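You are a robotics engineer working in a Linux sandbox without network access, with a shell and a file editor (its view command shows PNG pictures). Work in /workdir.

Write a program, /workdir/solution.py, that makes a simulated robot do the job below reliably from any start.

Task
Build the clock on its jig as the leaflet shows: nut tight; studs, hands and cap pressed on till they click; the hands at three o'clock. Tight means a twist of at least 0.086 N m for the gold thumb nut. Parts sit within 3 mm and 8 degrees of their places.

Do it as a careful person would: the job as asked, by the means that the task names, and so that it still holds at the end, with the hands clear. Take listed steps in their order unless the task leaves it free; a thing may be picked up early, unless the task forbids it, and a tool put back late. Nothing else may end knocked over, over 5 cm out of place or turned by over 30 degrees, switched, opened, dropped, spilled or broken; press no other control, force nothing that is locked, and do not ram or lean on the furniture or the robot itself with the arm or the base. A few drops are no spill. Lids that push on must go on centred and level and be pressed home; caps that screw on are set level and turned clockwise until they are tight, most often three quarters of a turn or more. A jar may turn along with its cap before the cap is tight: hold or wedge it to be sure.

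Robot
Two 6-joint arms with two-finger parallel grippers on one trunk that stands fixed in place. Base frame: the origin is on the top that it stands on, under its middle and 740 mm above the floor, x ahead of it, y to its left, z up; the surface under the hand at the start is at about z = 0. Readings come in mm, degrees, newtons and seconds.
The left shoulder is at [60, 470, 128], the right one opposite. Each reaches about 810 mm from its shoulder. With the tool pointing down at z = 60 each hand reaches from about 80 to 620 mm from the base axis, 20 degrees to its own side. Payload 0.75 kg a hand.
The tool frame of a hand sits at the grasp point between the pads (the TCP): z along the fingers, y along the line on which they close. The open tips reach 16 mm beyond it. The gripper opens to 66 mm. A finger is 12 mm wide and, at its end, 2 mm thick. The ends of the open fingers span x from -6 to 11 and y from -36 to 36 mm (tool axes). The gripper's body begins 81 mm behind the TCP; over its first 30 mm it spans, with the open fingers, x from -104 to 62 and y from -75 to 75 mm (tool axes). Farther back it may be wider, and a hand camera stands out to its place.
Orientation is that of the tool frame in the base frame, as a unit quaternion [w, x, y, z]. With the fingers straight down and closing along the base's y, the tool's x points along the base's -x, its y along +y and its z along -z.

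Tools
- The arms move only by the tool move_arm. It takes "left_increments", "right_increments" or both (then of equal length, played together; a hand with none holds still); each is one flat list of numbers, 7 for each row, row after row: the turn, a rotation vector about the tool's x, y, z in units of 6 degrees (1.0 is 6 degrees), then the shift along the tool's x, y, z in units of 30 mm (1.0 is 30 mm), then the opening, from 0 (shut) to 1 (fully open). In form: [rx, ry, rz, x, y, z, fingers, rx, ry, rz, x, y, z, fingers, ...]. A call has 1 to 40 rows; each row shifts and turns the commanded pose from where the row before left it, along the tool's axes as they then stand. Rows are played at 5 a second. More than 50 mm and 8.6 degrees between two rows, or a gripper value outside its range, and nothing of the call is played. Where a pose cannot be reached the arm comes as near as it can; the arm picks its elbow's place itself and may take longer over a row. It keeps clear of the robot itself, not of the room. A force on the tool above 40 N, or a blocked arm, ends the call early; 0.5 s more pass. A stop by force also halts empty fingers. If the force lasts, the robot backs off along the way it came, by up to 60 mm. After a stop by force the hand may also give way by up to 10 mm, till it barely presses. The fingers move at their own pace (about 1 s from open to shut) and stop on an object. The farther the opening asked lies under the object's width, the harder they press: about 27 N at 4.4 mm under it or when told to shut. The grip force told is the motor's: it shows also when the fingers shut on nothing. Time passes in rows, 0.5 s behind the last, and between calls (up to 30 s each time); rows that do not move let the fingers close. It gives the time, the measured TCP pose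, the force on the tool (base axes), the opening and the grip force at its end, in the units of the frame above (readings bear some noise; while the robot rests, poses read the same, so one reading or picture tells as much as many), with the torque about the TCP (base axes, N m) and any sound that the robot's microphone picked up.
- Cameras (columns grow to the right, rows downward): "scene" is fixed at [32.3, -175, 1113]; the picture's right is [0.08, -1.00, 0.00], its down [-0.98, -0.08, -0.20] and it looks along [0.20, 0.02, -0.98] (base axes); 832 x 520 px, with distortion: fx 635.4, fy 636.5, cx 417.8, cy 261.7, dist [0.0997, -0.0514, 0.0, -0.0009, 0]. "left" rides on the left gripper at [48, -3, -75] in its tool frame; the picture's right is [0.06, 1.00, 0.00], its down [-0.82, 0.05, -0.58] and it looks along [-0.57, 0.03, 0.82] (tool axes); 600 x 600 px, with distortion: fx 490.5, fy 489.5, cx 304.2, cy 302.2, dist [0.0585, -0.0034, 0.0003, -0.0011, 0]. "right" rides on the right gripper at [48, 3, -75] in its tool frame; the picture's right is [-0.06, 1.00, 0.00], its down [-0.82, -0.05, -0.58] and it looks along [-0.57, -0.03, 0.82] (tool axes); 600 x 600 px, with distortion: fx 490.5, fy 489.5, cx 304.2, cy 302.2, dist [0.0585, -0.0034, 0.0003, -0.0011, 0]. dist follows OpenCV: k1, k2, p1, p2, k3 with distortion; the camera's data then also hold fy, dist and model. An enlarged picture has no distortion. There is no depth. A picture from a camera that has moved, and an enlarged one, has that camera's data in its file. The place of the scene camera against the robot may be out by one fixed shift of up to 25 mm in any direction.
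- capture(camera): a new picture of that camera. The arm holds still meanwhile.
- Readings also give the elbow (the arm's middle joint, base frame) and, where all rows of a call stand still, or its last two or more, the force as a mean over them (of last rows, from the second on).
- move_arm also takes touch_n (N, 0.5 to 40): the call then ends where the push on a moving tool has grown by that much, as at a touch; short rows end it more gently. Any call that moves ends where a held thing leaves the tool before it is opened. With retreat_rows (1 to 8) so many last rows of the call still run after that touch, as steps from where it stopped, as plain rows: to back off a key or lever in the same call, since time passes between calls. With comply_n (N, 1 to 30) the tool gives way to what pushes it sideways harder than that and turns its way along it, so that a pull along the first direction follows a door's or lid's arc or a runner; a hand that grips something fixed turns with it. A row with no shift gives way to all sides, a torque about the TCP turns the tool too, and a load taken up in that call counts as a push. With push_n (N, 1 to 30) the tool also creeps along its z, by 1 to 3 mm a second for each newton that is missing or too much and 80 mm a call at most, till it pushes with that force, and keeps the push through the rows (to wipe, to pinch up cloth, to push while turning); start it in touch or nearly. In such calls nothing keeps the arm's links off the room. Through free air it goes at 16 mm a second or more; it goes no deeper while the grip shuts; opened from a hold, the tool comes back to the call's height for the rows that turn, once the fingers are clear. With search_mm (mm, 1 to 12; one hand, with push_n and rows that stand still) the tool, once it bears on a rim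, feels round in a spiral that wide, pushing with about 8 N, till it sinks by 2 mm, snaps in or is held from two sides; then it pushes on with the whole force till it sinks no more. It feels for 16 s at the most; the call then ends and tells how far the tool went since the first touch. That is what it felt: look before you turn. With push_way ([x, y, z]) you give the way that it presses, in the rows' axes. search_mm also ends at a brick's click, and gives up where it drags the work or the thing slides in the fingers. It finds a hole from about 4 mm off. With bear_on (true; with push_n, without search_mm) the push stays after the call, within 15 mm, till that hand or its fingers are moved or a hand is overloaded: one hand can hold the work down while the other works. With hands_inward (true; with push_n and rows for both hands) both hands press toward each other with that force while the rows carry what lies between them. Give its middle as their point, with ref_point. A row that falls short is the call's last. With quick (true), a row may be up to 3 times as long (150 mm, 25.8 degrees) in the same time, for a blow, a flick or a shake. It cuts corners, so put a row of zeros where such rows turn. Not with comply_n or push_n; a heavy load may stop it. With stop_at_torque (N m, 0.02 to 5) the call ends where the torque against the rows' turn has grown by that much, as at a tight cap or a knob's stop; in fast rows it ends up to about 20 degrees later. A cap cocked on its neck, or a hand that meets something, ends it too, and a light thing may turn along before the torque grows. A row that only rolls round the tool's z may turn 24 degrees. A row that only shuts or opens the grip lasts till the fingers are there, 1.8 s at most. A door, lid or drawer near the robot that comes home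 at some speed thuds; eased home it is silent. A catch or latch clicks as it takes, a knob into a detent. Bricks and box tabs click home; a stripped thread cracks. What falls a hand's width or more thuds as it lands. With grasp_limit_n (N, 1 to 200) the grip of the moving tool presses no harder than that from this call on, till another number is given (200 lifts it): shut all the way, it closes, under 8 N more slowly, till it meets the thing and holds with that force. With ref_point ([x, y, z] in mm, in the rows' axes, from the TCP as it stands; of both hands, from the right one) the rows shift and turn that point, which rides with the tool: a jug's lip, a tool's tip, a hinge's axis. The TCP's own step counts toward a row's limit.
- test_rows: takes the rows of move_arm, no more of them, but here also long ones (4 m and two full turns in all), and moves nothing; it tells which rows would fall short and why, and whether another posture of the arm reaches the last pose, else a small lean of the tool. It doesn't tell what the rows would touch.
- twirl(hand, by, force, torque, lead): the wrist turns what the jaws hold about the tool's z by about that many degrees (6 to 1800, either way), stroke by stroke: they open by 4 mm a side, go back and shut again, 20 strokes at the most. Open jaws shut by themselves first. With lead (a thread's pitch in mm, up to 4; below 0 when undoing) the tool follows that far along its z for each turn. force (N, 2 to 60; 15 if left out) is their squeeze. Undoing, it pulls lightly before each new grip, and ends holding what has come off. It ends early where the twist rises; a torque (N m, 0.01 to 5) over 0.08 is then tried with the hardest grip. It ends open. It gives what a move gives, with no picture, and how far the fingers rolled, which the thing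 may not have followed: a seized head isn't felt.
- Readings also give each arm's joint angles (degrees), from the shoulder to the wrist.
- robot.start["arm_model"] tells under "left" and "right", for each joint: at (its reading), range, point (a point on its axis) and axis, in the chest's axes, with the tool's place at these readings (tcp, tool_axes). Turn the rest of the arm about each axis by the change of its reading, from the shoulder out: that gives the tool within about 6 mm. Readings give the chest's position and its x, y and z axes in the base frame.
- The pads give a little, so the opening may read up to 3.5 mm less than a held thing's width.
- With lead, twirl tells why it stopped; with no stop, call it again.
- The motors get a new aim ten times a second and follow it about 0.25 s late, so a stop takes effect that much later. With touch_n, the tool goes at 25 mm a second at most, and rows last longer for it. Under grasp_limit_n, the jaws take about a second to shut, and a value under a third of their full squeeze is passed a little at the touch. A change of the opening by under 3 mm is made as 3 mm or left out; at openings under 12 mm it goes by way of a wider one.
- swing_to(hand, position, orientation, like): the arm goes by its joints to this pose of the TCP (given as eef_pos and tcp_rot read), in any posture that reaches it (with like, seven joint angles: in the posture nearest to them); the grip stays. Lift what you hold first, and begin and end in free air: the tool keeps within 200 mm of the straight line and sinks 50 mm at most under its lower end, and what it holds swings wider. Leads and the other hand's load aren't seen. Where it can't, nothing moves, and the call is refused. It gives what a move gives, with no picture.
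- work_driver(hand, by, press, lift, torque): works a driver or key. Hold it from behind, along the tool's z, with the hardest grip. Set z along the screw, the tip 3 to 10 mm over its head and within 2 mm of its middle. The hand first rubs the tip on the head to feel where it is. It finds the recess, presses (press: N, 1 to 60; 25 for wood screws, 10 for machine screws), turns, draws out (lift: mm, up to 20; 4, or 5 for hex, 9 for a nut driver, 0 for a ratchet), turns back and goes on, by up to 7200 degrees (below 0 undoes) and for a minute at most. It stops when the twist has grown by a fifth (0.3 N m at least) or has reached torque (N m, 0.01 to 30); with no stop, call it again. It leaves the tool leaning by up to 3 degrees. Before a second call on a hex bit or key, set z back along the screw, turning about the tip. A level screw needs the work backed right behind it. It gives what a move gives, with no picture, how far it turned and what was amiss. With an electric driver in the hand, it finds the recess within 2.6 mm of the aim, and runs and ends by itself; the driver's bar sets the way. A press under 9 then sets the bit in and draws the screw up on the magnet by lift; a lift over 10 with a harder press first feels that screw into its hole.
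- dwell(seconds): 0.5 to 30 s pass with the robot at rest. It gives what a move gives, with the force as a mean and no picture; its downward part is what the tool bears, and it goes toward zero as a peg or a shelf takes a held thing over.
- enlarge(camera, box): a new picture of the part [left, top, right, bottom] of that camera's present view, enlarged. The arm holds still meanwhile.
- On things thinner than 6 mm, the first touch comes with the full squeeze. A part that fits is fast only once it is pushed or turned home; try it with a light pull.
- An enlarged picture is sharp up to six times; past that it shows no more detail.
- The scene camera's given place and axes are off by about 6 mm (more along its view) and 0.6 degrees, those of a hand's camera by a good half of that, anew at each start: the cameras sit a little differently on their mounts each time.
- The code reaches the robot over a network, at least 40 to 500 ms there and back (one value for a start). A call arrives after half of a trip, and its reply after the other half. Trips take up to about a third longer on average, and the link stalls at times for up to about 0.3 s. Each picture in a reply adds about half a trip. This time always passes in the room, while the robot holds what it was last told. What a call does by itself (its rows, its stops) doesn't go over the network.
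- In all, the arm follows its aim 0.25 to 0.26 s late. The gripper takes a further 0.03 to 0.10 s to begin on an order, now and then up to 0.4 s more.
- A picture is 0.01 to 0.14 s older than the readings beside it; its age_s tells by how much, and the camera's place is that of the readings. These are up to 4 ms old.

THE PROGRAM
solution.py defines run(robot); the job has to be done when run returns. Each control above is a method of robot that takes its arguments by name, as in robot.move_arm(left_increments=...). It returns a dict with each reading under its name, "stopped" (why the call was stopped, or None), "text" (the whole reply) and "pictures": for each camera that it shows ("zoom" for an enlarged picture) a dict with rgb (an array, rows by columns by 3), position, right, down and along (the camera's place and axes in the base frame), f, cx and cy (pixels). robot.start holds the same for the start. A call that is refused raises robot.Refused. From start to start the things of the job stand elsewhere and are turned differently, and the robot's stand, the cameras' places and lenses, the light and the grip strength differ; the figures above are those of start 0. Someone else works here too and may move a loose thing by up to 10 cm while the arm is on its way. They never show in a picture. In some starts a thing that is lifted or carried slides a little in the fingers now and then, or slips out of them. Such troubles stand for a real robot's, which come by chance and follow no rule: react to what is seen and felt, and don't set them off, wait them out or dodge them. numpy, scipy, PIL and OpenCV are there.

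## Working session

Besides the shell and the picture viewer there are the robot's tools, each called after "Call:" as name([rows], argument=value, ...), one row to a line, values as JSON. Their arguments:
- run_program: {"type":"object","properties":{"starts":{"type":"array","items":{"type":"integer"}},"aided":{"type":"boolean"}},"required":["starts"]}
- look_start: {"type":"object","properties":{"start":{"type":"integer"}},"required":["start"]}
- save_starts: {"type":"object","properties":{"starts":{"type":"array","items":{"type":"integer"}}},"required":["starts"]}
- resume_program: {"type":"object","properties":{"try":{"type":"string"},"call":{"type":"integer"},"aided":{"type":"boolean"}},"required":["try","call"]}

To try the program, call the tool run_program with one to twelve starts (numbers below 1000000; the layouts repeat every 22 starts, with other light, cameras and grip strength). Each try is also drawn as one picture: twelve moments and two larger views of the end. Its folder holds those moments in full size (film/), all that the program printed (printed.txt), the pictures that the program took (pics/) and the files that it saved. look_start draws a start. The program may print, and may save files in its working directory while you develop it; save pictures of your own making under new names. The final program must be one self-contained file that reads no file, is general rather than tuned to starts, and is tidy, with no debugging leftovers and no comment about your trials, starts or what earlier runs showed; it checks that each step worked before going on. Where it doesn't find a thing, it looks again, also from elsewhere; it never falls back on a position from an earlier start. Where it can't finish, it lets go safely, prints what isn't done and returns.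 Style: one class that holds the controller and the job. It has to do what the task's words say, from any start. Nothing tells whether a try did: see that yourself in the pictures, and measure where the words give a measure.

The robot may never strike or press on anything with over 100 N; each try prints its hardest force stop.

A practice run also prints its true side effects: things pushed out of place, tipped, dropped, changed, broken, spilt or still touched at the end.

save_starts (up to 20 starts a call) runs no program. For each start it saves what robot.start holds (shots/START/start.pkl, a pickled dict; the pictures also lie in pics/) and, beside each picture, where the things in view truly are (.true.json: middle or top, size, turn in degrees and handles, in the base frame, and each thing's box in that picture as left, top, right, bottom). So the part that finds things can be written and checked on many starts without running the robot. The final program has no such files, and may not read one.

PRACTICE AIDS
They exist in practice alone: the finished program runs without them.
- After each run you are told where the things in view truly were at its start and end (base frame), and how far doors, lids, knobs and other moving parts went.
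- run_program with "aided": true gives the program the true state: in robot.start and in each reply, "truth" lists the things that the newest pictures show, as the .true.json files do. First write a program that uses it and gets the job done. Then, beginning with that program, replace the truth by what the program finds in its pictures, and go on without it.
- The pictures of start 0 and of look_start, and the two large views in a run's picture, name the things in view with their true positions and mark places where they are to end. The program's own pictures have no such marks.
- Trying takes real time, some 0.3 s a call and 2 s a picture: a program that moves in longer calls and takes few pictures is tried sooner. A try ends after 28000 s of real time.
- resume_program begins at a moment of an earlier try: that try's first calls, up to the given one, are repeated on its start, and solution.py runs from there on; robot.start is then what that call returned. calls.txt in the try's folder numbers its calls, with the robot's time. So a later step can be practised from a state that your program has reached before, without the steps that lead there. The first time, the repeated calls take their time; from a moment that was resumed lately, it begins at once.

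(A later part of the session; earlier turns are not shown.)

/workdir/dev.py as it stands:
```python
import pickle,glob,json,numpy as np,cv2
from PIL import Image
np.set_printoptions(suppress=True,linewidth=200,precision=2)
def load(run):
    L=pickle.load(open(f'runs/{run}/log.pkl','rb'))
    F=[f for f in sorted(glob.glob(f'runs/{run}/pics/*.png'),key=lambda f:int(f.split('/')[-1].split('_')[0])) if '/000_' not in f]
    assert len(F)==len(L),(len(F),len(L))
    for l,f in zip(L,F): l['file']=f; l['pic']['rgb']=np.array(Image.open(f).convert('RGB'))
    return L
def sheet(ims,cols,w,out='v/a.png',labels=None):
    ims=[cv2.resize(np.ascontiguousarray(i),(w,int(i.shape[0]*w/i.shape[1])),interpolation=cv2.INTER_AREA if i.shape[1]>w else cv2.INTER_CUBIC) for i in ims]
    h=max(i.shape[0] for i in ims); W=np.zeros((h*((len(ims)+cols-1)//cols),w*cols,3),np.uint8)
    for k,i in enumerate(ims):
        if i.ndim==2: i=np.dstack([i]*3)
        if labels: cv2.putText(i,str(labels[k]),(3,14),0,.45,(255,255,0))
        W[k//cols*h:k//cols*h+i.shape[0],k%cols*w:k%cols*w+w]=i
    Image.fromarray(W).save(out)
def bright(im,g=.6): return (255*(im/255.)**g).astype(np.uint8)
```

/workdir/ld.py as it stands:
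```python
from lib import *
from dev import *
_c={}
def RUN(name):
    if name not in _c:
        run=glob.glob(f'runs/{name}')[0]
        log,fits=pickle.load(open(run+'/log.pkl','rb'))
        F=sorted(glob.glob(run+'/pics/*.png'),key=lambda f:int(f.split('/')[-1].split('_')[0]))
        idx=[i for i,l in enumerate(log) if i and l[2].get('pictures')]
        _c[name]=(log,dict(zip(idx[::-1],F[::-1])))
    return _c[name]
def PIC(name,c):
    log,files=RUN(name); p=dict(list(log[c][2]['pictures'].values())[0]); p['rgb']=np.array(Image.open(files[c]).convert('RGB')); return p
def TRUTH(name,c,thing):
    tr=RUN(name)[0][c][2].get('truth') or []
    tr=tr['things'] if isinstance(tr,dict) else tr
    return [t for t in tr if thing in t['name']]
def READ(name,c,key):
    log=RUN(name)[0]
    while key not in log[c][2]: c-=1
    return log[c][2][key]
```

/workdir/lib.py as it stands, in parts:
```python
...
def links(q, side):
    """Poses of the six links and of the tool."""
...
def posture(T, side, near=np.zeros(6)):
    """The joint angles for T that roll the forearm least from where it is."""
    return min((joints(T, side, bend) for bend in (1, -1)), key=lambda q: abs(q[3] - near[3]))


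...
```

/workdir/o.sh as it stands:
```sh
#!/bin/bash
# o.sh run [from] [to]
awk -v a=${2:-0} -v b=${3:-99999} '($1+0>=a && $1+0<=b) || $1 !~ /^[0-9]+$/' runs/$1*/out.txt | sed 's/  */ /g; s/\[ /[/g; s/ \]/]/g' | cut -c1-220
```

```bash
cd /workdir && ./o.sh 042_start107 469 520 | grep -v "see scene" | cut -c1-170 | head -120
```

```text
469 804s put_back/fit_part r n6 tips [199. -409.8 59.] err [0.5 -1.3 1.] 0.3 F [0 0 -7] w 32.3
469 MISHAP gold stud it doesn't go on
469 MARK mishap469 cpu 124
470 805s travel/park l n2 tips [299.8 380.9 189.2] err [-0.3 0.9 -0.8] 0.2 F [-2 1 -3] w 66.0
471 808s travel/park r n11 tips [419.1 -469.2 281.9] err [-0.9 0.8 1.9] 0.3 F [-9 0 -7] w 32.3
473 plan gold stud [20.7 10. 22. -20.]
474 813s travel/take r n11 tips [194.2 -410.3 47.7] err [0.8 -1.9 1.5] 0.2 F [1 1 5] w 65.3
475 see right mat True m0.89 n251 s0.7 [-0.3 0.4 -0.5 0. -0. -0.1] [306.3 -415.4 -0.] y-14.4 t0.0
475 part m0.40 [-0.7 -0.4 0. 0. -0. -0.]
475 MISHAP gold stud it is not where it was
475 MARK mishap475 cpu 126
476 815s travel/park l n2 tips [300.1 380.4 189.9] err [-0. 0.4 -0.1] 0.3 F [-4 1 -2] w 66.0
477 818s travel/park r n12 tips [417.7 -471.5 282.3] err [-2.1 -1.2 1.7] 0.3 F [-6 0 -5] w 65.3
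480 candidate [189. -410. 11.] m0.50 s0.71
480 candidate [189. -411. 11.] m0.55 s0.26
480 candidate [188. -410. 11.] m0.45 s0.23
480 candidate [196. -408. 11.] m0.27 s0.22
480 candidate [189. -410. 11.] m0.50 s0.71
480 candidate [189. -411. 11.] m0.55 s0.26
480 candidate [188. -410. 11.] m0.45 s0.23
480 candidate [196. -408. 11.] m0.27 s0.22
481 candidate [189. -410. 11.] m0.50 s0.70
481 candidate [189. -411. 11.] m0.52 s0.26
481 candidate [188. -410. 11.] m0.42 s0.24
481 candidate [196. -408. 11.] m0.25 s0.25
481 candidate [189. -410. 11.] m0.50 s0.70
481 candidate [189. -411. 11.] m0.52 s0.26
481 candidate [188. -410. 11.] m0.42 s0.24
481 candidate [196. -408. 11.] m0.25 s0.25
482 candidate [265. -189. 52.] m0.41 s0.39
482 candidate [213. -280. 8.] m0.28 s0.31
482 candidate [213. -259. 8.] m0.22 s0.22
482 candidate [214. -116. 8.] m0.19 s0.23
482 candidate [265. -189. 52.] m0.41 s0.39
482 candidate [213. -280. 8.] m0.28 s0.31
482 candidate [213. -259. 8.] m0.22 s0.22
482 candidate [214. -116. 8.] m0.19 s0.23
483 candidate [350. -354. 11.] m0.35 s0.45
483 candidate [337. -406. 11.] m0.33 s0.45
483 candidate [350. -354. 11.] m0.36 s0.25
483 candidate [337. -406. 11.] m0.35 s0.22
483 candidate [350. -354. 11.] m0.35 s0.45
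483 candidate [337. -406. 11.] m0.33 s0.45
483 candidate [350. -354. 11.] m0.36 s0.25
483 candidate [337. -406. 11.] m0.35 s0.22
484 candidate [350. -354. 11.] m0.35 s0.47
484 candidate [265. -189. 52.] m0.39 s0.40
484 candidate [328. -223. 52.] m0.44 s0.31
484 candidate [380. -118. 8.] m0.20 s0.26
484 candidate [350. -354. 11.] m0.35 s0.47
484 candidate [265. -189. 52.] m0.39 s0.40
484 candidate [328. -223. 52.] m0.44 s0.31
484 candidate [380. -118. 8.] m0.20 s0.26
485 candidate [214. -101. 8.] m0.35 s0.21
485 candidate [232. -101. 8.] m0.21 s0.23
485 candidate [209. 30. 0.] m0.16 s0.21
485 candidate [234. 35. -0.] m0.15 s0.21
485 candidate [214. -101. 8.] m0.35 s0.21
485 candidate [232. -101. 8.] m0.21 s0.23
485 candidate [209. 30. 0.] m0.16 s0.21
485 candidate [234. 35. -0.] m0.15 s0.21
486 candidate [517. -59. 0.] m0.36 s0.28
486 candidate [346. -102. 8.] m0.20 s0.26
486 candidate [387. -119. 8.] m0.21 s0.25
486 candidate [265. -101. 8.] m0.19 s0.23
486 candidate [517. -59. 0.] m0.36 s0.28
486 candidate [346. -102. 8.] m0.20 s0.26
486 candidate [387. -119. 8.] m0.21 s0.25
486 candidate [265. -101. 8.] m0.19 s0.23
487 829s travel/sights r n13 tips [207.9 -448.5 173.6] err [0.9 -1.7 2.5] 0.4 F [3 -1 4] w 65.3
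488 see right mat True m0.92 n231 s0.7 [1.2 0.2 1.2 -0.2 0.2 0.1] [306.3 -415.4 -0.] y-14.4 t0.0
488 candidate [189. -410. 11.] m0.59 s0.67
488 candidate [188. -409. 11.] m0.50 s0.28
488 candidate [189. -411. 11.] m0.39 s0.21
488 candidate [150. -402. 0.] m0.17 s0.23
488 candidate [189. -410. 11.] m0.59 s0.67
488 candidate [188. -409. 11.] m0.50 s0.28
488 candidate [189. -411. 11.] m0.39 s0.21
488 candidate [150. -402. 0.] m0.17 s0.23
489 !! move_arm None ['the right upper arm leant on something, up to 25 N']
489 834s travel/sights r n16 tips [133. -455.6 170.1] err [4.2 -4.9 -0.7] 3.1 F [21 -12 3] w 65.3
490 see right mat True m0.87 n421 s1.1 [-0.9 -3.1 0.1 0.5 -0. -0.1] [306.3 -415.4 -0.] y-14.3 t0.0
490 candidate [189. -410. 11.] m0.62 s0.72
490 candidate [190. -410. 11.] m0.55 s0.35
490 candidate [174. -495. 0.] m0.20 s0.17
490 candidate [186. -403. 11.] m0.08 s0.18
490 candidate [189. -410. 11.] m0.62 s0.72
490 candidate [190. -410. 11.] m0.55 s0.35
490 candidate [174. -495. 0.] m0.20 s0.17
490 candidate [186. -403. 11.] m0.08 s0.18
491 !! move_arm None ['the right upper arm leant on something, up to 24 N']
491 839s travel/sights r n16 tips [181.4 -487.8 170.7] err [-0.7 -1.1 0.1] 0.4 F [0 0 -1] w 65.3
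492 see right mat True m0.92 n213 s0.7 [-0.7 0.6 0.5 -0.1 0. -0.1] [306.3 -415.4 -0.] y-14.3 t0.0
492 candidate [189. -409. 11.] m0.73 s0.66
492 plan gold stud [20.8 10. 22.3 -19.7]
493 844s travel/take r n15 tips [192. -409.2 47.2] err [-0.7 -1.7 1.2] 0.1 F [1 0 5] w 65.3
494 see right mat True m0.87 n250 s0.3 [0.2 0.2 0. -0. 0.1 -0.] [306.3 -415.4 -0.] y-14.3 t0.0
494 part m0.45 [-0.2 -1.5 0. 0. -0. -0.]
495 847s take/fit_part r n4 tips [190.3 -411.9 29.4] err [-0.2 -2. 1.1] 0.1 F [2 1 5] w 31.4
496 see right mat True m0.83 n183 s0.8 [-0.2 -0.2 0.4 0.1 -0. 0.1] [306.4 -415.4 -0.] y-14.3 t0.0
496 part m0.34 [-0.1 -0. -0. 0. -0. -0.]
496 MISHAP gold stud it is not where it was
496 MARK mishap496 cpu 135
497 849s travel/park l n2 tips [300.4 380. 190.3] err [0.3 0. 0.3] 0.3 F [1 0 1] w 66.0
498 852s travel/park r n12 tips [418.3 -469.1 280.3] err [-1.7 0.9 0.5] 0.3 F [-8 1 -8] w 31.4
501 candidate [188. -410. 11.] m0.48 s0.71
501 candidate [189. -411. 11.] m0.55 s0.25
501 candidate [188. -410. 11.] m0.44 s0.25
501 candidate [196. -408. 11.] m0.23 s0.22
501 candidate [188. -410. 11.] m0.48 s0.71
501 candidate [189. -411. 11.] m0.55 s0.25
501 candidate [188. -410. 11.] m0.44 s0.25
501 candidate [196. -408. 11.] m0.23 s0.22
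502 candidate [189. -410. 11.] m0.47 s0.71
502 candidate [189. -411. 11.] m0.50 s0.26
502 candidate [188. -410. 11.] m0.44 s0.24
502 candidate [195. -408. 11.] m0.28 s0.25
502 candidate [189. -410. 11.] m0.47 s0.71
502 candidate [189. -411. 11.] m0.50 s0.26
502 candidate [188. -410. 11.] m0.44 s0.24
```

```bash
cd /workdir && ./o.sh 042_start105 720 760 | cut -c1-170 | head -90; cat runs/042_start105/printed.txt | head
```

```text
720 see right mat True m0.97 n101 s1.0 [-0.2 -0. -0.8 0. -0.1 -0.] [301.2 -390.6 -0.] y4.7 t0.0
720 part m0.97 [0.1 -0. -0. 0. -0. -0.]
721 985s take/fit_part r n4 tips [417.4 -456.8 34.8] err [-4.3 -3.9 7.5] 0.6 F [1 -1 4] w 29.2
722 see right mat True m0.94 n65 s1.1 [0.4 0.1 -0.2 -0. -0. -0.] [301.2 -390.6 -0.] y4.7 t0.0
722 part m0.91 [-0. 0.2 -0. 0. -0. 0.2]
723 988s take/fit_part r n6 tips [422.7 -454. 27.] err [0.8 -1.2 8.7] 1.3 F [-2 -1 3] w 29.2
724 989s take/fit_part r n5 tips [420.6 -453.2 18.4] err [-1.3 -0.5 5.1] 0.7 F [0 0 4] w 29.2
725 990s take/fit_part r n2 tips [420.5 -453. 18.] err [-1.3 -0.4 4.8] 0.6 F [-8 0 0] w 29.2
726 991s take/fit_part r n2 tips [422.3 -454.2 17.6] err [0.4 -1.4 4.4] 0.7 F [-9 0 0] w 29.2
727 fingers 0 -> 13.0 27.2
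727 grip [-0.44 1.54 22.63]
728 994s take/fit_part r n4 tips [421. -455.2 51.] err [-1.6 -1.1 11.3] 0.8 F [1 0 -8] w 13.0
729 load m1.00 [-2.1 -0. -0.2 0. -1.5 0.] m1.00 [-2.1 -0. -0.2 0. -1.5 0.] 0 
730 !! move_arm stopped in row 13 (right hand): the held thing left the tool; the commanded pose is now the measured one ['stopped in row 13 (right hand): the held thing 
730 MISHAP minute hand it slipped out of the fingers
730 MARK mishap730 cpu 158
731 999s travel/park l n2 tips [299.3 379.9 189.5] err [-0.7 -0.1 -0.5] 0.2 F [-1 2 0] w 65.5
732 999s travel/park r n1 tips [355.9 -251.2 110.3] err [0.3 0.3 0.2] 0.2 F [-3 -2 -2] w 0.0
734 1003s travel/park r n9 tips [420.9 -469.2 279.] err [1.1 0.8 -1.1] 0.2 F [-7 0 -6] w 0.0
735 see scene dial True m0.99 n424 s1.7 [0.9 1.3 -0.8 -0.1 -0.1 -0.2] [298.3 -183.3 46.4] y0.2 t0.1
736 see scene mat True m0.81 n164 s2.5 [0.4 1.3 -2. -0.2 0.2 -0.2] [299.9 -391.5 -0.] y4.9 t0.0
737 candidate [327. -371. 11.] m0.27 s0.59
737 candidate [323. -318. 11.] m0.29 s0.53
737 candidate [282. -283. 0.] m0.37 s0.38
737 candidate [255. -269. 8.] m0.32 s0.44
737 candidate [368. -264. 8.] m0.83 s0.84
737 plan minute hand [17. 0. -40.5 -33.5]
738 1014s travel/take r n14 tips [368.1 -262.9 39.2] err [0.4 1.2 -3.2] 0.2 F [0 0 3] w 65.5
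739 see right jig False m0.30 n43 s0.7 [0.4 1. -2. 0.1 0.3 -0.3] [298.3 -183.3 0.4] y0.2 t0.1
739 part m0.87 [0.5 0.3 0. -0. -0. -0.1]
740 1017s take/fit_part r n3 tips [369.1 -264.4 22.4] err [0.3 -0.2 -1.9] 0.2 F [1 0 5] w 28.4
741 see right jig False m0.36 n39 s1.0 [2.4 -0. 2.3 -0. 0. 0.5] [298.3 -183.3 0.4] y0.2 t0.1
741 part m0.75 [-0.1 -0.2 0. 0. -0. 0.]
742 1019s take/fit_part r n3 tips [368.5 -264.5 14.5] err [-0.1 -0.2 -0.8] 0.2 F [0 2 5] w 28.4
743 1020s take/fit_part r n2 tips [368.6 -264.6 9.8] err [-0. -0.2 -0.5] 0.2 F [0 0 4] w 28.4
744 fingers 0 -> 13.3 27.2
744 grip [-1.23 -0.06 17.11]
745 1022s take/fit_part r n4 tips [367.8 -263.4 30.4] err [0.2 0.1 -0.7] 0.4 F [0 0 -7] w 13.3
746 load m0.39 [-0.7 -0.2 -0.1 -0. -0.4 0.3] m0.39 [-0.7 -0.2 -0.1 -0. -0.4 0.3] -48 
747 1027s travel/put r n7 tips [295.3 -183.4 102.9] err [-1.8 -0.7 -1.6] 0.3 F [1 2 2] w 13.3
748 load m0.62 [-0.6 -0.1 -0.1 -0. -0.2 -0.1] m0.82 [-0.3 -0.1 -1.2 -0. -1.7 6.1] 16 SLID
748 see right dial True m0.98 n164 s0.6 [0.6 0.1 0.2 0. 0. 0.] [298.3 -183.3 46.4] y0.2 t0.1
749 1029s bring/lower r n5 tips [295.2 -183. 93.2] err [-1.7 -0.5 -1.2] 0.4 F [1 2 4] w 13.3
750 load m0.64 [0. 0. -0. -0. 0.1 0.3] m0.64 [0. 0. -0. -0. 0.1 0.3] -48 
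750 see right dial True m0.99 n157 s0.8 [0.4 0.1 0.1 0.1 -0. 0.] [298.3 -183.3 46.4] y0.2 t0.1
751 1032s bring/lower r n1 tips [296.3 -183.8 90.2] err [-0.7 -1.1 -1.1] 0.4 F [-4 -5 1] w 13.3
752 1033s bring/lower r n1 tips [296.7 -182.4 88.] err [-0.3 0.2 -0.8] 0.1 F [-1 -1 3] w 13.3
753 1034s bring/<lambda> r n2 tips [296.9 -181.9 84.9] err [-0.1 0.7 -0.2] 0.2 F [0 1 5] w 13.3
753 off [-0.1 0.7 11.] 0 0
754 1035s bring/<lambda> r n2 tips [297.6 -182.2 81.2] err [0.5 0.4 -0.6] 0.1 F [0 0 5] w 13.3
754 off [0.6 0.4 7.4] 0 0
755 1036s bring/<lambda> r n2 tips [297.7 -182.2 78.3] err [0.7 0.4 0.1] 0.1 F [0 0 5] w 13.3
755 off [0.7 0.4 4.5] 0 0
756 1037s bring/<lambda> r n2 tips [297.8 -181.8 76.] err [0.8 0.7 0.7] 0.3 F [0 2 5] w 13.3
756 off [0.8 0.8 2.2] 0 0
757 1038s bring/<lambda> r n2 tips [297.7 -181.9 74.9] err [0.7 0.6 1.8] 0.3 F [2 0 11] w 13.3
757 off [0.7 0.7 1.] 0 0
758 1039s release/put r n1 tips [297.8 -181.9 75.] err [0.1 -0. 0.1] 0.1 F [-2 -2 1] w 13.3
759 fingers 27.0 -> 27.4 0.0
760 1041s inspect/set_hand r n4 tips [298.4 -181.2 91.2] err [0.5 0.5 -1.8] 0.2 F [2 1 -7] w 31.3
minute hand: it slipped out of the fingers
```

```bash
cd /workdir && ./o.sh 042_start105 712 720 | cut -c1-170; python3 - <<'E'
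from ld import *
np.set_printoptions(suppress=True,precision=1,linewidth=200)
log,_=RUN('042_start105')
for c in range(718,731):
    n,k,r=log[c]
    if 'dev' in r:
        d=r['dev']; print(c,n,'q',d['q'],'aim',d['aim'],'dq',d['aim']-d['q'], 'cmdq',posture(d['command'],1,d['q']), r['right_joint angles'])
        print('   ',[l for l in r['text'].split('\n') if not l.startswith(('left','right_','chest','time'))])
E
```

```text
712 975s press_home/set_hand r n2 tips [299.5 -182.4 79.1] err [-0.1 -0.1 1.5] 0.2 F [0 -1 3] w 8.3
713 976s press_home/set_hand r n2 tips [299.4 -181.8 74.5] err [-0. 0.5 0.9] 0.3 F [0 1 6] w 8.3
714 977s press/press_home r n1 tips [299.1 -182. 74.2] err [3. 3.8 10.1] 1.7 F [2 0 13] w 8.3
715 !! move_arm None ['heard: snap']
715 978s press/press_home r n1 tips [299.3 -182.2 73.2] err [4.4 5.1 12.8] 2.4 F [1 3 24] w 8.3
716 979s press_home/set_hand r n2 tips [299.6 -183.1 82.2] err [0. -0.7 4.6] 0.5 F [1 0 -6] w 8.3
716 PRESSED ['snap']
717 980s inspect/set_hand r n4 tips [299.5 -183.4 105.5] err [0. -0.3 5.3] 0.4 F [1 0 -6] w 31.3
718 see right dial True m0.97 n190 s0.8 [-0.1 -0.3 0.2 -0.1 -0.1 0.] [299.6 -182.3 46.4] y0.1 t0.1
718 LEFT hour hand ['snap'] m0.82 [0.4 -0. 0.2 0. 0. -0.8]
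718 MARK 19 cpu 157
718 plan minute hand [13.8 0. 49.7 -44.9]
719 984s travel/take r n11 tips [418.2 -455.7 48.5] err [-2.9 -2.5 3.4] 0.9 F [1 0 4] w 65.9
720 see right mat True m0.97 n101 s1.0 [-0.2 -0. -0.8 0. -0.1 -0.] [301.2 -390.6 -0.] y4.7 t0.0
720 part m0.97 [0.1 -0. -0. 0. -0. -0.]
719 move_arm q [  2.7   7.5 113.3  -0.6  58.4 -47.8] aim [  3.1   8.7 112.5  -0.9  58.6 -47.8] dq [ 0.5  1.1 -0.8 -0.3  0.2 -0. ] cmdq [  3.    9.3 113.1  -0.5  56.9 -48.2] [2.7, 7.5, 0.0, 113.3, -0.6, 58.4, -47.8]
    ["right joints allow a turn about the tool's z of: [220.0, -120.0]"]
721 move_arm q [  2.7   8.8 114.4  -1.1  56.1 -47.5] aim [  3.2  10.5 113.7  -1.   55.5 -47.6] dq [ 0.5  1.7 -0.8  0.1 -0.6 -0.1] cmdq [  3.3  10.8 114.   -1.   54.6 -47.9] [2.7, 8.8, 0.0, 114.4, -1.1, 56.1, -47.5]
    ["right joints allow a turn about the tool's z of: [220.0, -120.0]"]
723 move_arm q [  3.1  10.  114.5  -1.1  54.1 -47.1] aim [  3.2  11.5 114.3  -1.   53.9 -47.6] dq [ 0.1  1.5 -0.2  0.2 -0.2 -0.5] cmdq [  3.6  11.9 113.8  -0.7  52.8 -47.9] [3.1, 10.0, 0.0, 114.5, -1.1, 54.1, -47.1]
    ["right joints allow a turn about the tool's z of: [220.0, -120.0]"]
724 move_arm q [  3.1  11.  115.   -0.8  53.2 -47.7] aim [  3.2  12.1 114.6  -1.   53.  -47.6] dq [ 0.1  1.1 -0.4 -0.2 -0.1  0.1] cmdq [  3.5  12.8 114.6  -0.6  51.8 -48.3] [3.1, 11.0, 0.0, 115.0, -0.8, 53.2, -47.7]
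    ["right joints allow a turn about the tool's z of: [220.0, -120.0]"]
725 move_arm q [  3.1  11.1 115.   -0.7  53.2 -47.6] aim [  3.2  12.1 114.6  -1.   53.  -47.6] dq [ 0.1  1.  -0.4 -0.2 -0.2 -0. ] cmdq [  3.7  13.  113.9  -0.9  52.2 -47.9] [3.1, 11.1, 0.0, 115.0, -0.8, 53.2, -47.6]
    ["right joints allow a turn about the tool's z of: [220.0, -120.0]"]
726 move_arm q [  3.1  11.3 114.8  -1.3  53.  -47.6] aim [  3.2  12.1 114.6  -1.   53.  -47.6] dq [ 0.1  0.8 -0.2  0.3  0.   0. ] cmdq [  3.8  13.3 113.7  -1.   51.7 -47.9] [3.1, 11.3, 0.0, 114.8, -1.3, 53.0, -47.6]
    ["right joints allow a turn about the tool's z of: [220.0, -120.0]"]
728 move_arm q [  3.    7.1 113.2  -1.2  58.  -47.6] aim [  3.1   8.9 113.2  -1.2  56.9 -47.6] dq [ 0.1  1.8  0.   0.1 -1.1 -0.1] cmdq [  3.3   7.6 112.2  -0.9  56.8 -48.1] [3.0, 7.1, 0.0, 113.2, -1.3, 58.1, -47.6]
    ["right joints allow a turn about the tool's z of: [220.0, -120.0]"]
```

```bash
cd /workdir && cat src/a_geometry.py
```

```text
"""Builds the puddle pour clock on its jig, in the order of its leaflet.

Things are found by fitting the outlines of their known shapes to the edges in a picture.  Every
picture of the hand's camera also corrects a model of the arm's own errors.  Units are mm, degrees
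and newtons; a pose is a 4 x 4 matrix.
"""
import itertools
import re
from types import SimpleNamespace

import cv2
import numpy as np
from numpy.linalg import inv, norm
from scipy.spatial.transform import Rotation


# ---------------------------------------------------------------------------------------- poses

def turn(vector):
    return cv2.Rodrigues(np.radians(np.asarray(vector, float)))[0]


def rx(angle):
    return turn((angle, 0, 0))


def ry(angle):
    return turn((0, angle, 0))


def rz(angle):
    return turn((0, 0, angle))


def pose(rotation=np.eye(3), position=(0, 0, 0)):
    T = np.eye(4)
    T[:3, :3], T[:3, 3] = rotation, position
    return T


def shift(x=0.0, y=0.0, z=0.0):
    return pose(position=(x, y, z))


def raised(T, height):
    return shift(z=height) @ T


def apply(T, points):
    return np.asarray(points, float) @ T[:3, :3].T + T[:3, 3]


def nudge(T, step):
    """T shifted by step[:3] and turned about its own origin by step[3:], both in the outer axes."""
    return pose(turn(step[3:6]) @ T[:3, :3], T[:3, 3] + step[:3])


def gap(A, B):
    """The step that nudges B to A."""
    return np.r_[A[:3, 3] - B[:3, 3], Rotation.from_matrix(A[:3, :3] @ B[:3, :3].T).as_rotvec(degrees=True)]


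def wrap(angle):
    return (angle + 180) % 360 - 180


def heading(vector):
    return np.degrees(np.arctan2(vector[1], vector[0]))


def yaw_of(T):
    return heading(T[:2, 0])


def tilt_of(T):
    return np.degrees(np.arccos(np.clip(T[2, 2], -1, 1)))


def spread(*sigmas):
    """Covariance of a step with these standard deviations."""
    return np.diag(np.maximum(sigmas, 1e-3) ** 2)


# ------------------------------------------------------------------------------------- the arms

TIP = 16.0              # the finger tips lie this far beyond the TCP
OPEN = 66.0
UPPER_ARM = np.array([59.55, 0, 300])
FOREARM = 300.0
STRETCH = 600.0         # the wrist is taken no farther than this from the shoulder
FLANGE = pose(ry(90), (199.7, 0, 0))
JOINT_RANGE = np.array([(-175, 175), (-104, 70), (18, 178), (-175, 175), (-105, 126), (-175, 175)], float)
WRIST_STIFFNESS = 0.115     # N m for each degree that the last joint is held back
GIVE = np.array([0.0115, 0.0115, 0.0115, 0.02, 0.02, 0])    # degrees that a joint gives for each N and mm of lever per degree
PLAY = np.array([0.1, 0.12, 0.3, 0.25, 0.4, 0.3])           # what a joint's reading may be off by after any move

# How unsure the errors of an arm are at first: the joints' zeros, their give under load, the hand's seat
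# on the wrist, the foot's place on the bench, and the joints' play.
ARM_DOUBT = np.r_[0.7, 1.2, 1.2, 1.5, 2, 2, 0, 0.5, 0.5, 0.7, 0.8, 0.2, 5, 5, 5, 1, 1, 1.5, 3, 3, 4, 0.4, 0.4, 0, PLAY]

# Balls (x, y, z, radius) that cover the hand behind its fingers: the rail, the camera, the bracket, the body.
HAND = np.array([(0, 68, -80, 9), (0, -68, -80, 9), (0, 68, -92, 9), (0, -68, -92, 9), (0, 35, -87, 16), (0, -35, -87, 16),
                 (54, 12, -80, 16), (54, -12, -80, 16), (54, 0, -100, 22), (-98, 0, -110, 24), (-60, 0, -115, 22),
                 (0, 0, -125, 42), (0, 0, -195, 42)], float)
FINGERS = np.array([(slope * back, y * (33 + 0.45 * back), TIP - back, 0)
                    for slope in (0.33, -0.52) for y in (1, 0, -1) for back in range(0, 97, 12)])


def shoulder(side):
    """side is 1 for the right arm and -1 for the left one."""
    return np.array([60.0, -470.0 * side, 128.0])


def links(q, side):
    """Poses of the six links and of the tool."""
    chain = [pose(rz(side * q[0]), shoulder(side))]
    for step in (pose(ry(q[1])), pose(ry(q[2] - 90), UPPER_ARM), pose(rx(side * q[3]), (FOREARM, 0, 0)),
                 pose(ry(q[4])), pose(rx(side * q[5])), FLANGE):
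        chain.append(chain[-1] @ step)
    return chain


def jacobian(q, side):
    """The tool's step for one degree of each joint."""
    chain = links(q, side)
    axes = np.array([T[:3, k] * (1 if k == 1 else side) for T, k in zip(chain, (2, 1, 1, 0, 1, 0))])
    levers = [chain[-1][:3, 3] - T[:3, 3] for T in chain[:6]]
    return np.vstack([np.radians(np.cross(axes, levers)).T, axes.T])


def joints(T, side, bend=1):
    """Joint angles for the tool pose T; bend is the sign of the wrist's middle joint."""
    wrist = (T @ inv(FLANGE))[:3, 3] - shoulder(side)
    reach, upper = min(norm(wrist), STRETCH), norm(UPPER_ARM)
    at_shoulder, at_elbow = np.degrees(np.arccos(np.clip(
        [(upper ** 2 + reach ** 2 - FOREARM ** 2) / (2 * upper * reach),
         (upper ** 2 + FOREARM ** 2 - reach ** 2) / (2 * upper * FOREARM)], -1, 1)))
    crank = heading(UPPER_ARM[[2, 0]])
    swing = heading(wrist)
    lift = 90 - np.degrees(np.arcsin(wrist[2] / norm(wrist))) - at_shoulder - crank
    elbow = 180 - at_elbow + crank
    R = (rz(swing) @ ry(lift + elbow - 90)).T @ T[:3, :3] @ FLANGE[:3, :3].T
    return np.array([side * swing, lift, elbow, side * heading((-bend * R[2, 0], bend * R[1, 0])),
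                     bend * np.degrees(np.arccos(np.clip(R[0, 0], -1, 1))),
                     side * heading((bend * R[0, 2], bend * R[0, 1]))])


def tool_at(tips, yaw, lean=0.0, roll=0.0):
    """Tool pose with the finger tips at a point.  The camera faces along yaw; with lean 0 the fingers
    point down, with a lean below 0 they point ahead."""
    return pose(rz(yaw) @ ry(180 + lean) @ rz(roll), tips) @ shift(z=-TIP)


def backed(T, distance):
    """The tool drawn back so that its camera keeps in view what lay between the finger tips."""
    return T @ shift(x=max(0.3 * distance - 9, 0), z=-distance)


def camera_yaw(T):
    return heading(T[:2, 1]) - 90


def tips_of(T):
    return apply(T, (0, 0, TIP))


def posture(T, side, near=np.zeros(6)):
    """The joint angles for T that roll the forearm least from where it is."""
    return min((joints(T, side, bend) for bend in (1, -1)), key=lambda q: abs(q[3] - near[3]))


def arm_error(q, side, errors):
    """The step from where the tool is read to where it truly is."""
    zero, give, hand, foot, play = errors.reshape(5, 6)
    base = pose(position=shoulder(side))
    bent = links(q + zero + play + give * jacobian(q, side)[2] / 8, side)[-1]
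    return gap(nudge(base, foot) @ inv(base) @ bent @ nudge(np.eye(4), hand), links(q, side)[-1])


def trail(q, side, way):
    """How far the joints stay behind their commands, by weight and by friction against the way (-1 to 1) they go."""
    weight = (jacobian(q, side)[2] + np.cross(np.radians(jacobian(q, side)[3:].T), -115 * links(q, side)[-1][:3, 2])[:, 2])
    sag = np.array([0, 0.29, -0.3, 0, -0.12, 0]) + weight * (0, 0.175, 0, 0.2, 0.2, 0)
    return sag + way * (np.array([0.12, 0.13, 0.4, 0.18, 0.18, 0.12]) + abs(weight) * (0, 0.082, 0, 0.06, 0.06, 0))


def arm_balls(q, side):
    """Middles and radii of balls that cover the hand, the forearm and the top of the upper arm."""
    chain = links(q, side)
    middles = np.vstack([apply(chain[6], HAND[:, :3]), apply(chain[2], [(x, 0, 0) for x in (60, 140, 220)]),
                         apply(chain[1], [(0, 35, 300), (0, -35, 300)])])
    return middles, np.r_[HAND[:, 3], 45, 35, 35, 12, 12]


def from_post(points, middle, radius, top):
    """Distances from an upright cylinder that stands on the bench."""
    out, up = norm(points[:, :2] - middle[:2], axis=1) - radius, points[:, 2] - top
    return np.where((out > 0) & (up > 0), np.hypot(out, up), np.maximum(out, up))


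def from_foot(T, side):
    """How far the hand stays from the eight-sided foot of its arm, beyond what the robot keeps clear."""
    balls = np.vstack([HAND, FINGERS])
    at = apply(T, balls[:, :3])
    x, y = abs(at - shoulder(side))[:, :2].T
    beside = np.max([x, y, (x + y) / np.sqrt(2)], 0) - 116 + 0.4 * np.maximum(30 - at[:, 2], 0)
    return (np.minimum(np.maximum(beside, at[:, 2] - 92), from_post(at, shoulder(side), 75, 160)) - balls[:, 3]).min()


def from_itself(q, side):
    """How well the hand stays clear of the arm's foot and of its forearm."""
    chain = links(q, side)
    beside = apply(inv(chain[2]) @ chain[6], HAND[:11, :3])
    beside[:, 0] -= np.clip(beside[:, 0], 0, 260)
    return min(3 * from_foot(chain[6], side), (norm(beside, axis=1) - HAND[:11, 3] - 25).min())


def from_block(points, T, half_x, half_y, top):
    return (abs(apply(inv(T), points)) - (half_x, half_y, top)).max(1)
```

```bash
cd /workdir && ./o.sh 042_start105 690 716 | grep -E "^[0-9]+ [0-9]+s|!!|PRESSED|LEFT" | cut -c1-150; echo; ./o.sh 042_start105 760 800 | grep -E "travel|!!|PRESSED|LEFT" | cut -c1-150;  grep -c PRESSED runs/04[02]_*/out.txt | tr '\n' ' '
```

```text
690 952s bring/lower r n3 tips [299.9 -182.8 96.8] err [0.7 0.4 2.5] 0.4 F [1 0 4] w 13.0
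691 953s bring/lower r n2 tips [299.4 -182.3 93.3] err [0.3 0.9 1.4] 0.1 F [1 1 5] w 13.0
692 954s bring/lower r n2 tips [299.5 -184. 106.7] err [0.4 -0.9 9.3] 1.0 F [2 1 -6] w 13.0
693 955s bring/lower r n5 tips [299. -183.1 95.4] err [-0.1 0.1 1.] 0.1 F [0 1 5] w 13.0
694 956s bring/lower r n2 tips [299. -183.3 91.9] err [-0.1 -0.1 0.] 0.1 F [0 1 4] w 13.0
695 957s bring/<lambda> r n2 tips [298.9 -183. 89.1] err [-0.2 0.1 0.2] 0.5 F [1 0 5] w 13.0
696 958s bring/<lambda> r n2 tips [298.5 -182.6 86.5] err [-0.6 0.5 0.4] 0.3 F [1 2 4] w 13.0
697 959s bring/<lambda> r n2 tips [299. -183.2 84.2] err [-0.1 -0. 0.7] 0.5 F [1 1 4] w 13.0
698 960s bring/<lambda> r n2 tips [298.8 -183.9 81.7] err [-0.3 -0.7 0.5] 0.1 F [2 2 5] w 13.0
699 961s bring/<lambda> r n2 tips [299.3 -184. 79.2] err [0.2 -0.8 0.5] 0.5 F [-1 -1 4] w 13.0
700 962s bring/<lambda> r n2 tips [298.7 -183.6 77.] err [-0.4 -0.4 0.9] 0.1 F [1 0 4] w 13.0
701 963s bring/<lambda> r n2 tips [298.7 -183.8 76.3] err [-0.4 -0.6 2.3] 0.1 F [1 2 9] w 13.0
702 964s bring/<lambda> r n2 tips [299.4 -183.2 73.4] err [0.2 -0.1 1.4] 0.5 F [1 2 4] w 13.0
703 965s bring/<lambda> r n2 tips [299.4 -183.4 71.8] err [0.2 -0.2 1.4] 0.3 F [-3 -3 1] w 13.0
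704 966s bring/<lambda> r n2 tips [299.2 -183. 70.3] err [0. 0.2 1.5] 0.2 F [2 0 5] w 13.0
705 967s release/put r n1 tips [299.2 -183. 70.3] err [0.1 0. 0.] 0.5 F [4 4 -4] w 13.0
707 970s inspect/set_hand r n4 tips [298.9 -183.4 95.3] err [-0.3 -0.5 7.] 0.4 F [2 2 -5] w 31.0
708 LEFT hour hand [] m0.77 [0.4 0.2 1. 0. 0. -0.7]
709 971s press_home/set_hand r n1 tips [299.4 -181.1 95.6] err [-0.3 1.2 5.2] 0.7 F [6 9 -1] w 31.0
711 974s press_home/set_hand r n5 tips [298.5 -183.6 81.7] err [-1. -1.2 -0.9] 0.3 F [-2 -2 3] w 8.3
712 975s press_home/set_hand r n2 tips [299.5 -182.4 79.1] err [-0.1 -0.1 1.5] 0.2 F [0 -1 3] w 8.3
713 976s press_home/set_hand r n2 tips [299.4 -181.8 74.5] err [-0. 0.5 0.9] 0.3 F [0 1 6] w 8.3
714 977s press/press_home r n1 tips [299.1 -182. 74.2] err [3. 3.8 10.1] 1.7 F [2 0 13] w 8.3
715 !! move_arm None ['heard: snap']
715 978s press/press_home r n1 tips [299.3 -182.2 73.2] err [4.4 5.1 12.8] 2.4 F [1 3 24] w 8.3
716 979s press_home/set_hand r n2 tips [299.6 -183.1 82.2] err [0. -0.7 4.6] 0.5 F [1 0 -6] w 8.3
716 PRESSED ['snap']

761 LEFT minute hand [] m0.78 [0.3 0.3 2.4 -0. 0. 4.6]
770 LEFT minute hand [] m0.84 [0.2 0.3 2.4 -0. 0. -0.1]
776 !! move_arm None ['heard: snap']
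777 PRESSED ['snap']
779 LEFT minute hand ['snap'] m0.96 [0.3 0.3 0.7 -0. -0. -1.2]
780 1063s travel/take r n14 tips [365.3 -464.4 45.2] err [-0.6 -0. -0.7] 0.2 F [0 -1 4] w 65.9
789 1073s travel/put r n12 tips [296.6 -182.8 106.] err [-1.4 0.6 0.2] 0.4 F [-5 -6 -2] w 11.2
797 !! move_arm None ['heard: snap']
runs/040_start68/out.txt:3 runs/040_start69/out.txt:5 runs/040_start71/out.txt:2 runs/040_start72/out.txt:2 runs/040_start77/out.txt:2 runs/040_start78/out.txt:2 runs/040_start79/out.txt:3 runs/040_start81/out.txt:2 runs/040_start84/out.txt:3 runs/040_start85/out.txt:2 runs/040_start86/out.txt:2 runs/040_start87/out.txt:2 runs/042_start101/out.txt:2 runs/042_start102/out.txt:2 runs/042_start104/out.txt:4 runs/042_start105/out.txt:7 runs/042_start107/out.txt:0 runs/042_start88/out.txt:3 runs/042_start89/out.txt:3 runs/042_start92/out.txt:4 runs/042_start95/out.txt:7 runs/042_start96/out.txt:3 runs/042_start97/out.txt:3 runs/042_start98/out.txt:2 
```

```bash
cd /workdir && for f in runs/038_*/out.txt runs/04[02]_*/out.txt; do grep -B6 -A12 PRESSED $f | grep -E "press/|inspect/|travel/|PRESSED|stopped" | sed -E 's/tips \[[^]]*\]//' | tr -s ' ' | cut -c1-110 | sed "s|^|${f:5:12} |"; done | head -90
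```

```text
038_start44/ 340 575s press/press_home r n1 err [ 3.6 4.2 11.3] 1.9 F [ 3 4 15] w 0.0
038_start44/ 341 576s press/press_home r n1 err [ 5.3 5.5 15. ] 2.6 F [ 4 5 18] w 0.0
038_start44/ 342 PRESSED ['snap']
038_start44/ 343 581s travel/take r n16 err [-0.6 0.4 2.4] 0.4 F [1 0 4] w 65.5
038_start44/ 373 610s press/press_home r n1 err [3.7 3.4 7.3] 1.3 F [ 2 1 12] w 0.0
038_start44/ 374 PRESSED ['snap']
038_start44/ 375 615s travel/take r n11 err [-1.2 0.9 1.1] 0.3 F [1 1 4] w 65.5
038_start44/ 502 749s press/press_home r n1 err [2.8 4. 7.6] 1.5 F [ 3 4 15] w 0.0
038_start44/ 503 749s press/press_home r n1 err [4.4 5.8 9.5] 2.1 F [ 2 2 22] w 0.0
038_start44/ 504 PRESSED ['snap']
038_start44/ 505 753s travel/take r n9 err [-1.7 0. 1.8] 0.3 F [0 2 5] w 65.5
038_start44/ 668 926s press/press_home r n1 err [ 3. 3.9 10.2] 1.7 F [ 1 2 14] w 8.0
038_start44/ 669 926s press/press_home r n1 err [ 4.3 5.8 13.1] 2.3 F [ 2 3 23] w 8.0
038_start44/ 670 PRESSED ['snap']
038_start44/ 671 929s inspect/set_hand r n4 err [-1.5 -1.5 2.3] 0.1 F [ 2 1 -7] w 30.9
038_start44/ 673 933s travel/take r n13 err [-0.4 -0.1 0.9] 0.2 F [2 0 4] w 65.9
038_start44/ 702 965s press/press_home r n1 err [ 2.9 3.6 10.3] 1.7 F [ 7 8 15] w 8.4
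038_start44/ 703 966s press/press_home r n1 err [ 4.4 5.5 12.8] 2.4 F [ 4 2 20] w 8.6
038_start44/ 704 PRESSED ['snap']
038_start44/ 705 968s inspect/set_hand r n4 err [-1.1 -1.3 2.8] 0.4 F [ 1 1 -6] w 31.3
038_start44/ 707 972s travel/take r n13 err [-1.3 0. 0.8] 0.5 F [0 1 4] w 65.9
038_start45/ 641 907s press/press_home r n1 err [ 3.7 3. 10.5] 1.9 F [ 2 1 18] w 8.0
038_start45/ 642 PRESSED ['snap']
038_start45/ 643 909s inspect/set_hand r n4 err [-2.1 -2.1 2.4] 0.3 F [ 1 1 -7] w 31.0
038_start45/ 645 913s travel/take r n12 err [-2.4 -0.7 -0.1] 0.1 F [2 0 5] w 66.0
038_start45/ 676 947s press/press_home r n1 err [ 3.2 3.2 10.5] 1.6 F [ 0 2 15] w 8.5
038_start45/ 677 PRESSED ['snap']
038_start45/ 678 949s inspect/set_hand r n4 err [-0.4 -0.9 4.9] 0.3 F [ 0 1 -6] w 31.5
038_start45/ 680 953s travel/take r n12 err [-0.8 -2. 0.8] 0.4 F [ 2 -1 5] w 66.0
038_start46/ 639 1006s press/press_home r n1 err [ 3.4 3.6 10.5] 1.8 F [ 3 3 17] w 7.6
038_start46/ 640 PRESSED ['snap']
038_start46/ 641 1008s inspect/set_hand r n4 err [0.3 0.5 1.9] 0.1 F [ 1 0 -6] w 30.7
038_start46/ 643 1013s travel/take r n13 err [-0.5 -1.1 2.1] 0.4 F [ 1 -1 4] w 65.8
038_start46/ 674 1054s press/press_home r n1 err [ 3.5 3.6 10.5] 1.8 F [ 1 1 17] w 7.9
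038_start46/ 675 PRESSED ['snap']
038_start46/ 676 1057s inspect/set_hand r n4 err [0.3 0.2 1.5] 0.1 F [ 1 1 -6] w 31.0
038_start46/ 678 1061s travel/take r n12 err [ 0.4 -1.3 1.8] 0.4 F [ 2 -1 3] w 65.9
038_start47/ 605 1020s press/press_home r n1 err [3.4 3.7 9.1] 1.6 F [ 0 -2 16] w 7.6
038_start47/ 606 PRESSED ['snap']
038_start47/ 607 1023s inspect/set_hand r n4 err [-0.3 -0.1 0.6] 0.5 F [ 0 0 -6] w 30.6
038_start47/ 609 1028s travel/take r n13 err [-0.2 -1.8 0.5] 0.3 F [ 1 -1 3] w 65.5
038_start47/ 639 1068s press/press_home r n1 err [3.2 3.3 9. ] 1.6 F [-1 -1 14] w 8.6
038_start47/ 640 PRESSED ['snap']
038_start47/ 641 1071s inspect/set_hand r n4 err [-1. -0.1 0.4] 0.2 F [ 1 2 -6] w 31.0
038_start47/ 643 1076s travel/take r n16 err [ 0.4 -1.1 1.1] 0.1 F [1 0 4] w 65.9
038_start48/ 625 876s press/press_home r n1 err [ 3.8 3.9 10.8] 1.9 F [ 5 6 16] w 7.6
038_start48/ 626 PRESSED ['snap']
038_start48/ 627 879s inspect/set_hand r n4 err [-0.8 -0.3 0.2] 0.1 F [ 0 2 -6] w 30.6
038_start48/ 629 883s travel/take r n14 err [ 0. -2.1 0.8] 0.6 F [2 0 5] w 65.6
038_start48/ 666 929s press/press_home r n1 err [ 3.9 3.2 10.5] 1.9 F [ 0 1 15] w 7.9
038_start48/ 667 PRESSED ['snap']
038_start48/ 668 931s inspect/set_hand r n4 err [-0.7 -0.1 0.2] 0.1 F [ 1 1 -6] w 30.9
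038_start48/ 670 936s travel/take r n16 err [ 1.3 -0.4 1.4] 0.1 F [1 0 5] w 65.9
038_start48/ 672 938s travel/park l n2 err [-0.5 0.7 -0.6] 0.2 F [-2 0 -4] w 66.0
038_start48/ 673 941s travel/park r n9 err [ 0.7 0.1 -1.7] 0.5 F [-2 0 -5] w 65.9
038_start51/ 499 717s press/press_home r n1 err [3.3 3.8 7.9] 1.6 F [ 6 6 17] w 0.0
038_start51/ 500 PRESSED ['snap']
038_start51/ 501 721s travel/take r n10 err [ 0.5 -0.8 0.8] 0.3 F [1 2 6] w 66.0
038_start51/ 631 868s press/press_home r n1 err [ 3.4 3.3 11. ] 2.0 F [ 4 4 18] w 7.6
038_start51/ 632 PRESSED ['snap']
038_start51/ 633 870s inspect/set_hand r n4 err [-0.1 -0.2 0.8] 0.2 F [ 1 1 -6] w 30.4
038_start51/ 635 874s travel/take r n12 err [-0.8 -2.3 0.6] 0.3 F [2 0 4] w 65.6
038_start51/ 666 908s press/press_home r n1 err [ 3. 3.1 10.8] 2.0 F [ 4 4 18] w 8.4
038_start51/ 667 PRESSED ['snap']
038_start51/ 668 911s inspect/set_hand r n4 err [-0.7 -0.8 1.6] 0.1 F [ 0 1 -7] w 30.4
038_start51/ 670 915s travel/take r n12 err [-0.4 -1.7 1.4] 0.3 F [1 1 4] w 65.6
038_start52/ 622 875s press/press_home r n1 err [3.2 3.7 9.1] 1.7 F [ 3 2 17] w 7.8
038_start52/ 623 PRESSED ['snap']
038_start52/ 624 877s inspect/set_hand r n4 err [-0.8 -0.1 -1. ] 0.2 F [ 1 0 -6] w 30.8
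038_start52/ 626 881s travel/take r n12 err [-0.1 -1.1 -0.5] 0.6 F [1 0 5] w 65.8
038_start52/ 655 913s press/press_home r n1 err [3. 3.6 9.1] 1.6 F [ 1 0 17] w 8.5
038_start52/ 656 PRESSED ['snap']
038_start52/ 657 915s inspect/set_hand r n4 err [-0.5 -1.3 1. ] 0.2 F [ 1 2 -6] w 30.6
038_start52/ 659 919s travel/take r n12 err [-0.2 -0.1 -1. ] 0.3 F [0 0 5] w 65.5
038_start53/ 625 1002s press/press_home r n1 err [ 3.6 3.6 11.4] 1.9 F [ 3 3 15] w 8.2
038_start53/ 626 1002s press/press_home r n1 err [ 5.1 5.1 14.3] 2.6 F [ 8 9 20] w 8.6
038_start53/ 627 PRESSED ['snap']
038_start53/ 628 1005s inspect/set_hand r n4 err [1. 1. 2.8] 0.4 F [ 0 0 -5] w 31.4
038_start53/ 630 1010s travel/take r n14 err [-1.4 1.6 2. ] 0.5 F [ 1 -1 4] w 66.0
038_start53/ 659 1049s press/press_home r n1 err [ 3.2 3.6 10.8] 1.8 F [ 5 5 15] w 7.9
038_start53/ 660 PRESSED ['snap']
038_start53/ 661 1052s inspect/set_hand r n4 err [1.2 1. 2.6] 0.4 F [ 0 1 -7] w 30.7
038_start53/ 663 1057s travel/take r n14 err [-0.8 1.9 0.6] 0.3 F [3 0 5] w 65.7
038_start53/ 665 1060s travel/park l n2 err [ 0.5 1.6 -0.7] 0.1 F [9 1 5] w 66.0
038_start53/ 666 1063s travel/park r n9 err [ 0.8 0.7 -0.3] 0.2 F [-3 0 -5] w 65.7
038_start54/ 350 650s press/press_home r n1 err [3.7 3.5 7.4] 1.7 F [ 4 6 16] w 0.0
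038_start54/ 351 PRESSED ['snap']
038_start54/ 352 655s travel/take r n12 err [ 0.7 -2.1 0.9] 0.3 F [0 1 4] w 66.0
038_start54/ 504 861s press/press_home r n1 err [2.6 4.2 7.2] 1.5 F [ 1 3 14] w 0.0
038_start54/ 505 PRESSED ['snap']
```

```bash
cd /workdir && cat > t21.py <<'E'
from ld import *
import re,sys
np.set_printoptions(suppress=True,precision=1,linewidth=250)
for d in sorted(glob.glob('runs/042_*')):
    log,_=RUN(d[5:]); o=[];o2=[]
    for l in open(d+'/out.txt'):
        m=re.match(r'(\d+) \d+s (travel/take|inspect/\w+) r',l)
        if m:
            r=log[int(m.group(1))][2]; dv=r['dev']
            (o if 'travel' in l else o2).append((links(dv['q'],1)[-1]-dv['command'])[2,3])
    print(d[5:],np.array(o)); print('      up    ',np.array(o2))
E
python3 t21.py
```

```text
042_start101 [-1.6 -1.3 -1.8  0.1 -1.   1.6 -0.4 -1.1  1.  -0.9  1.3 -0.3 -1.2  1.3 -0.7 -3.1 -3.6 -3.4]
      up     [-15.7 -16.7 -16.2 -14.6 -17.9 -12.9 -12.  -18.3 -16.4 -14.8 -12.2 -12.9 -16.5 -17.1 -21.  -21.5 -17.5 -17.5 -18.2 -17.4 -17.8]
042_start102 [-1.   0.7  1.8  3.8  4.5  4.   4.1  1.9  3.4  2.8  2.5  2.6  2.3  1.5  2.5 -0.3  0.6  1.4]
      up     [-13.1 -13.1 -13.4 -10.4 -13.6  -8.7  -9.9 -15.5 -13.6 -11.2  -8.3  -9.1 -12.3 -14.8 -16.5 -16.1 -12.3 -11.9 -12.  -12.3 -12.8]
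042_start104 [-0.  -0.  -0.3  2.7  2.6  4.5  4.   3.8  2.6  3.1  3.   3.6  3.   3.7  3.2  0.8  0.   0.8]
      up     [-15.3 -15.2 -15.5 -12.8 -15.8 -10.7  -9.6 -14.9 -14.1 -12.5  -9.6  -8.9 -12.  -14.5 -17.5 -17.6 -14.3 -13.8 -14.5 -13.6 -15.8]
042_start105 [ 0.5  0.5  0.6  3.3  3.8  3.9  3.5  9.7  9.8  9.2  8.7  8.6  9.5  9.4 11.  10.8 10.5 -1.1 -1.6]
      up     [-12.5 -12.9 -12.2 -10.2 -14.8  -9.3  -9.   -7.7  -5.6  -4.8  -1.5  -2.1  -6.5  -8.5  -8.7  -7.8  -4.   -4.4 -15.6 -14.9 -14.8 -15.4]
042_start107 [ 0.3 -0.7  0.5  2.1  2.3  2.1  2.2  2.7  2.1]
      up     [-14.3 -14.  -14.6 -12.8 -15.8 -10.2 -11.7]
042_start88 [1.8 1.4 1.8 3.8 4.4 4.7 5.1 4.1 3.  4.1 4.5 4.1 3.5 3.7 2.9 0.6 0.8 0.1]
      up     [-13.4 -13.8 -13.6 -10.5 -14.2  -8.2  -8.8 -14.2 -11.6  -9.8  -7.9  -6.6 -10.2 -11.5 -15.  -15.3 -10.9 -11.7 -11.4 -11.6 -11.1]
042_start89 [1.6 0.2 0.6 4.9 4.3 3.9 4.7 5.1 3.3 3.8 3.9 3.8 4.3 4.  4.8 3.8 1.3 3.3]
      up     [-15.7 -16.5 -16.1 -12.5 -15.8 -10.4 -10.9 -16.5 -14.8 -12.4 -10.4 -10.1 -13.1 -14.7 -17.6 -18.3 -14.1 -13.3 -13.7 -12.9 -13.9]
042_start92 [ 0.9 -0.2  0.3  2.4  3.4  3.   4.   4.5  3.8  4.5  2.5  3.5  4.5  3.9  4.6  2.5  2.9  2.4]
      up     [-15.7 -16.2 -17.2 -14.1 -17.6 -11.6 -10.9 -16.2 -13.6 -12.4  -9.4  -9.7 -13.1 -15.8 -18.2 -16.9 -13.4 -13.7 -13.7 -13.9 -14. ]
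042_start95 [ 1.6  0.4 -0.8  3.5  3.6  5.2  4.1  3.2  3.8  4.9  3.7  5.7  5.3  4.9  4.   1.8  3.8  4.1]
      up     [-16.1 -15.2 -15.3 -13.7 -17.5 -11.  -11.1 -17.  -15.  -12.6  -9.7  -9.4 -13.3 -14.  -18.7 -17.9 -13.9 -13.3 -14.6 -15.1 -14.5]
042_start96 [ 1.1 -0.3 -3.1  2.3  2.8  2.6  3.1  3.   2.1  1.   2.4  1.5  0.3  0.3  2.2 -0.2 -1.1 -1.9]
      up     [-13.9 -13.4 -14.7 -10.4 -14.5  -8.8  -9.8 -14.4 -12.8 -11.3  -8.9  -8.7 -12.  -12.7 -15.7 -17.4 -11.9 -12.3 -14.  -14.5 -14.5]
042_start97 [ 0.2  0.2  1.3  2.2  3.8  3.   3.8  1.4  1.3  3.6  1.6  1.8  1.8  0.6  2.1  0.2  0.5 -0.1]
      up     [-16.6 -14.7 -14.8 -13.1 -17.3 -10.7 -10.9 -18.3 -15.  -14.5 -11.1 -10.1 -13.6 -15.4 -18.8 -19.  -13.7 -14.8 -14.  -14.7 -15.2]
042_start98 [-2.5 -1.3 -2.1  1.6 -0.   1.9  0.5 -1.2  0.4 -0.1  0.6 -0.4  1.3 -0.3  1.1 -1.2 -1.8 -0.7]
      up     [-15.  -15.6 -15.6 -14.2 -16.9 -12.2 -12.1 -17.5 -15.  -11.7 -10.4 -10.5 -12.6 -16.  -16.3 -17.  -13.6 -13.7 -12.5 -13.6 -13.6]
```

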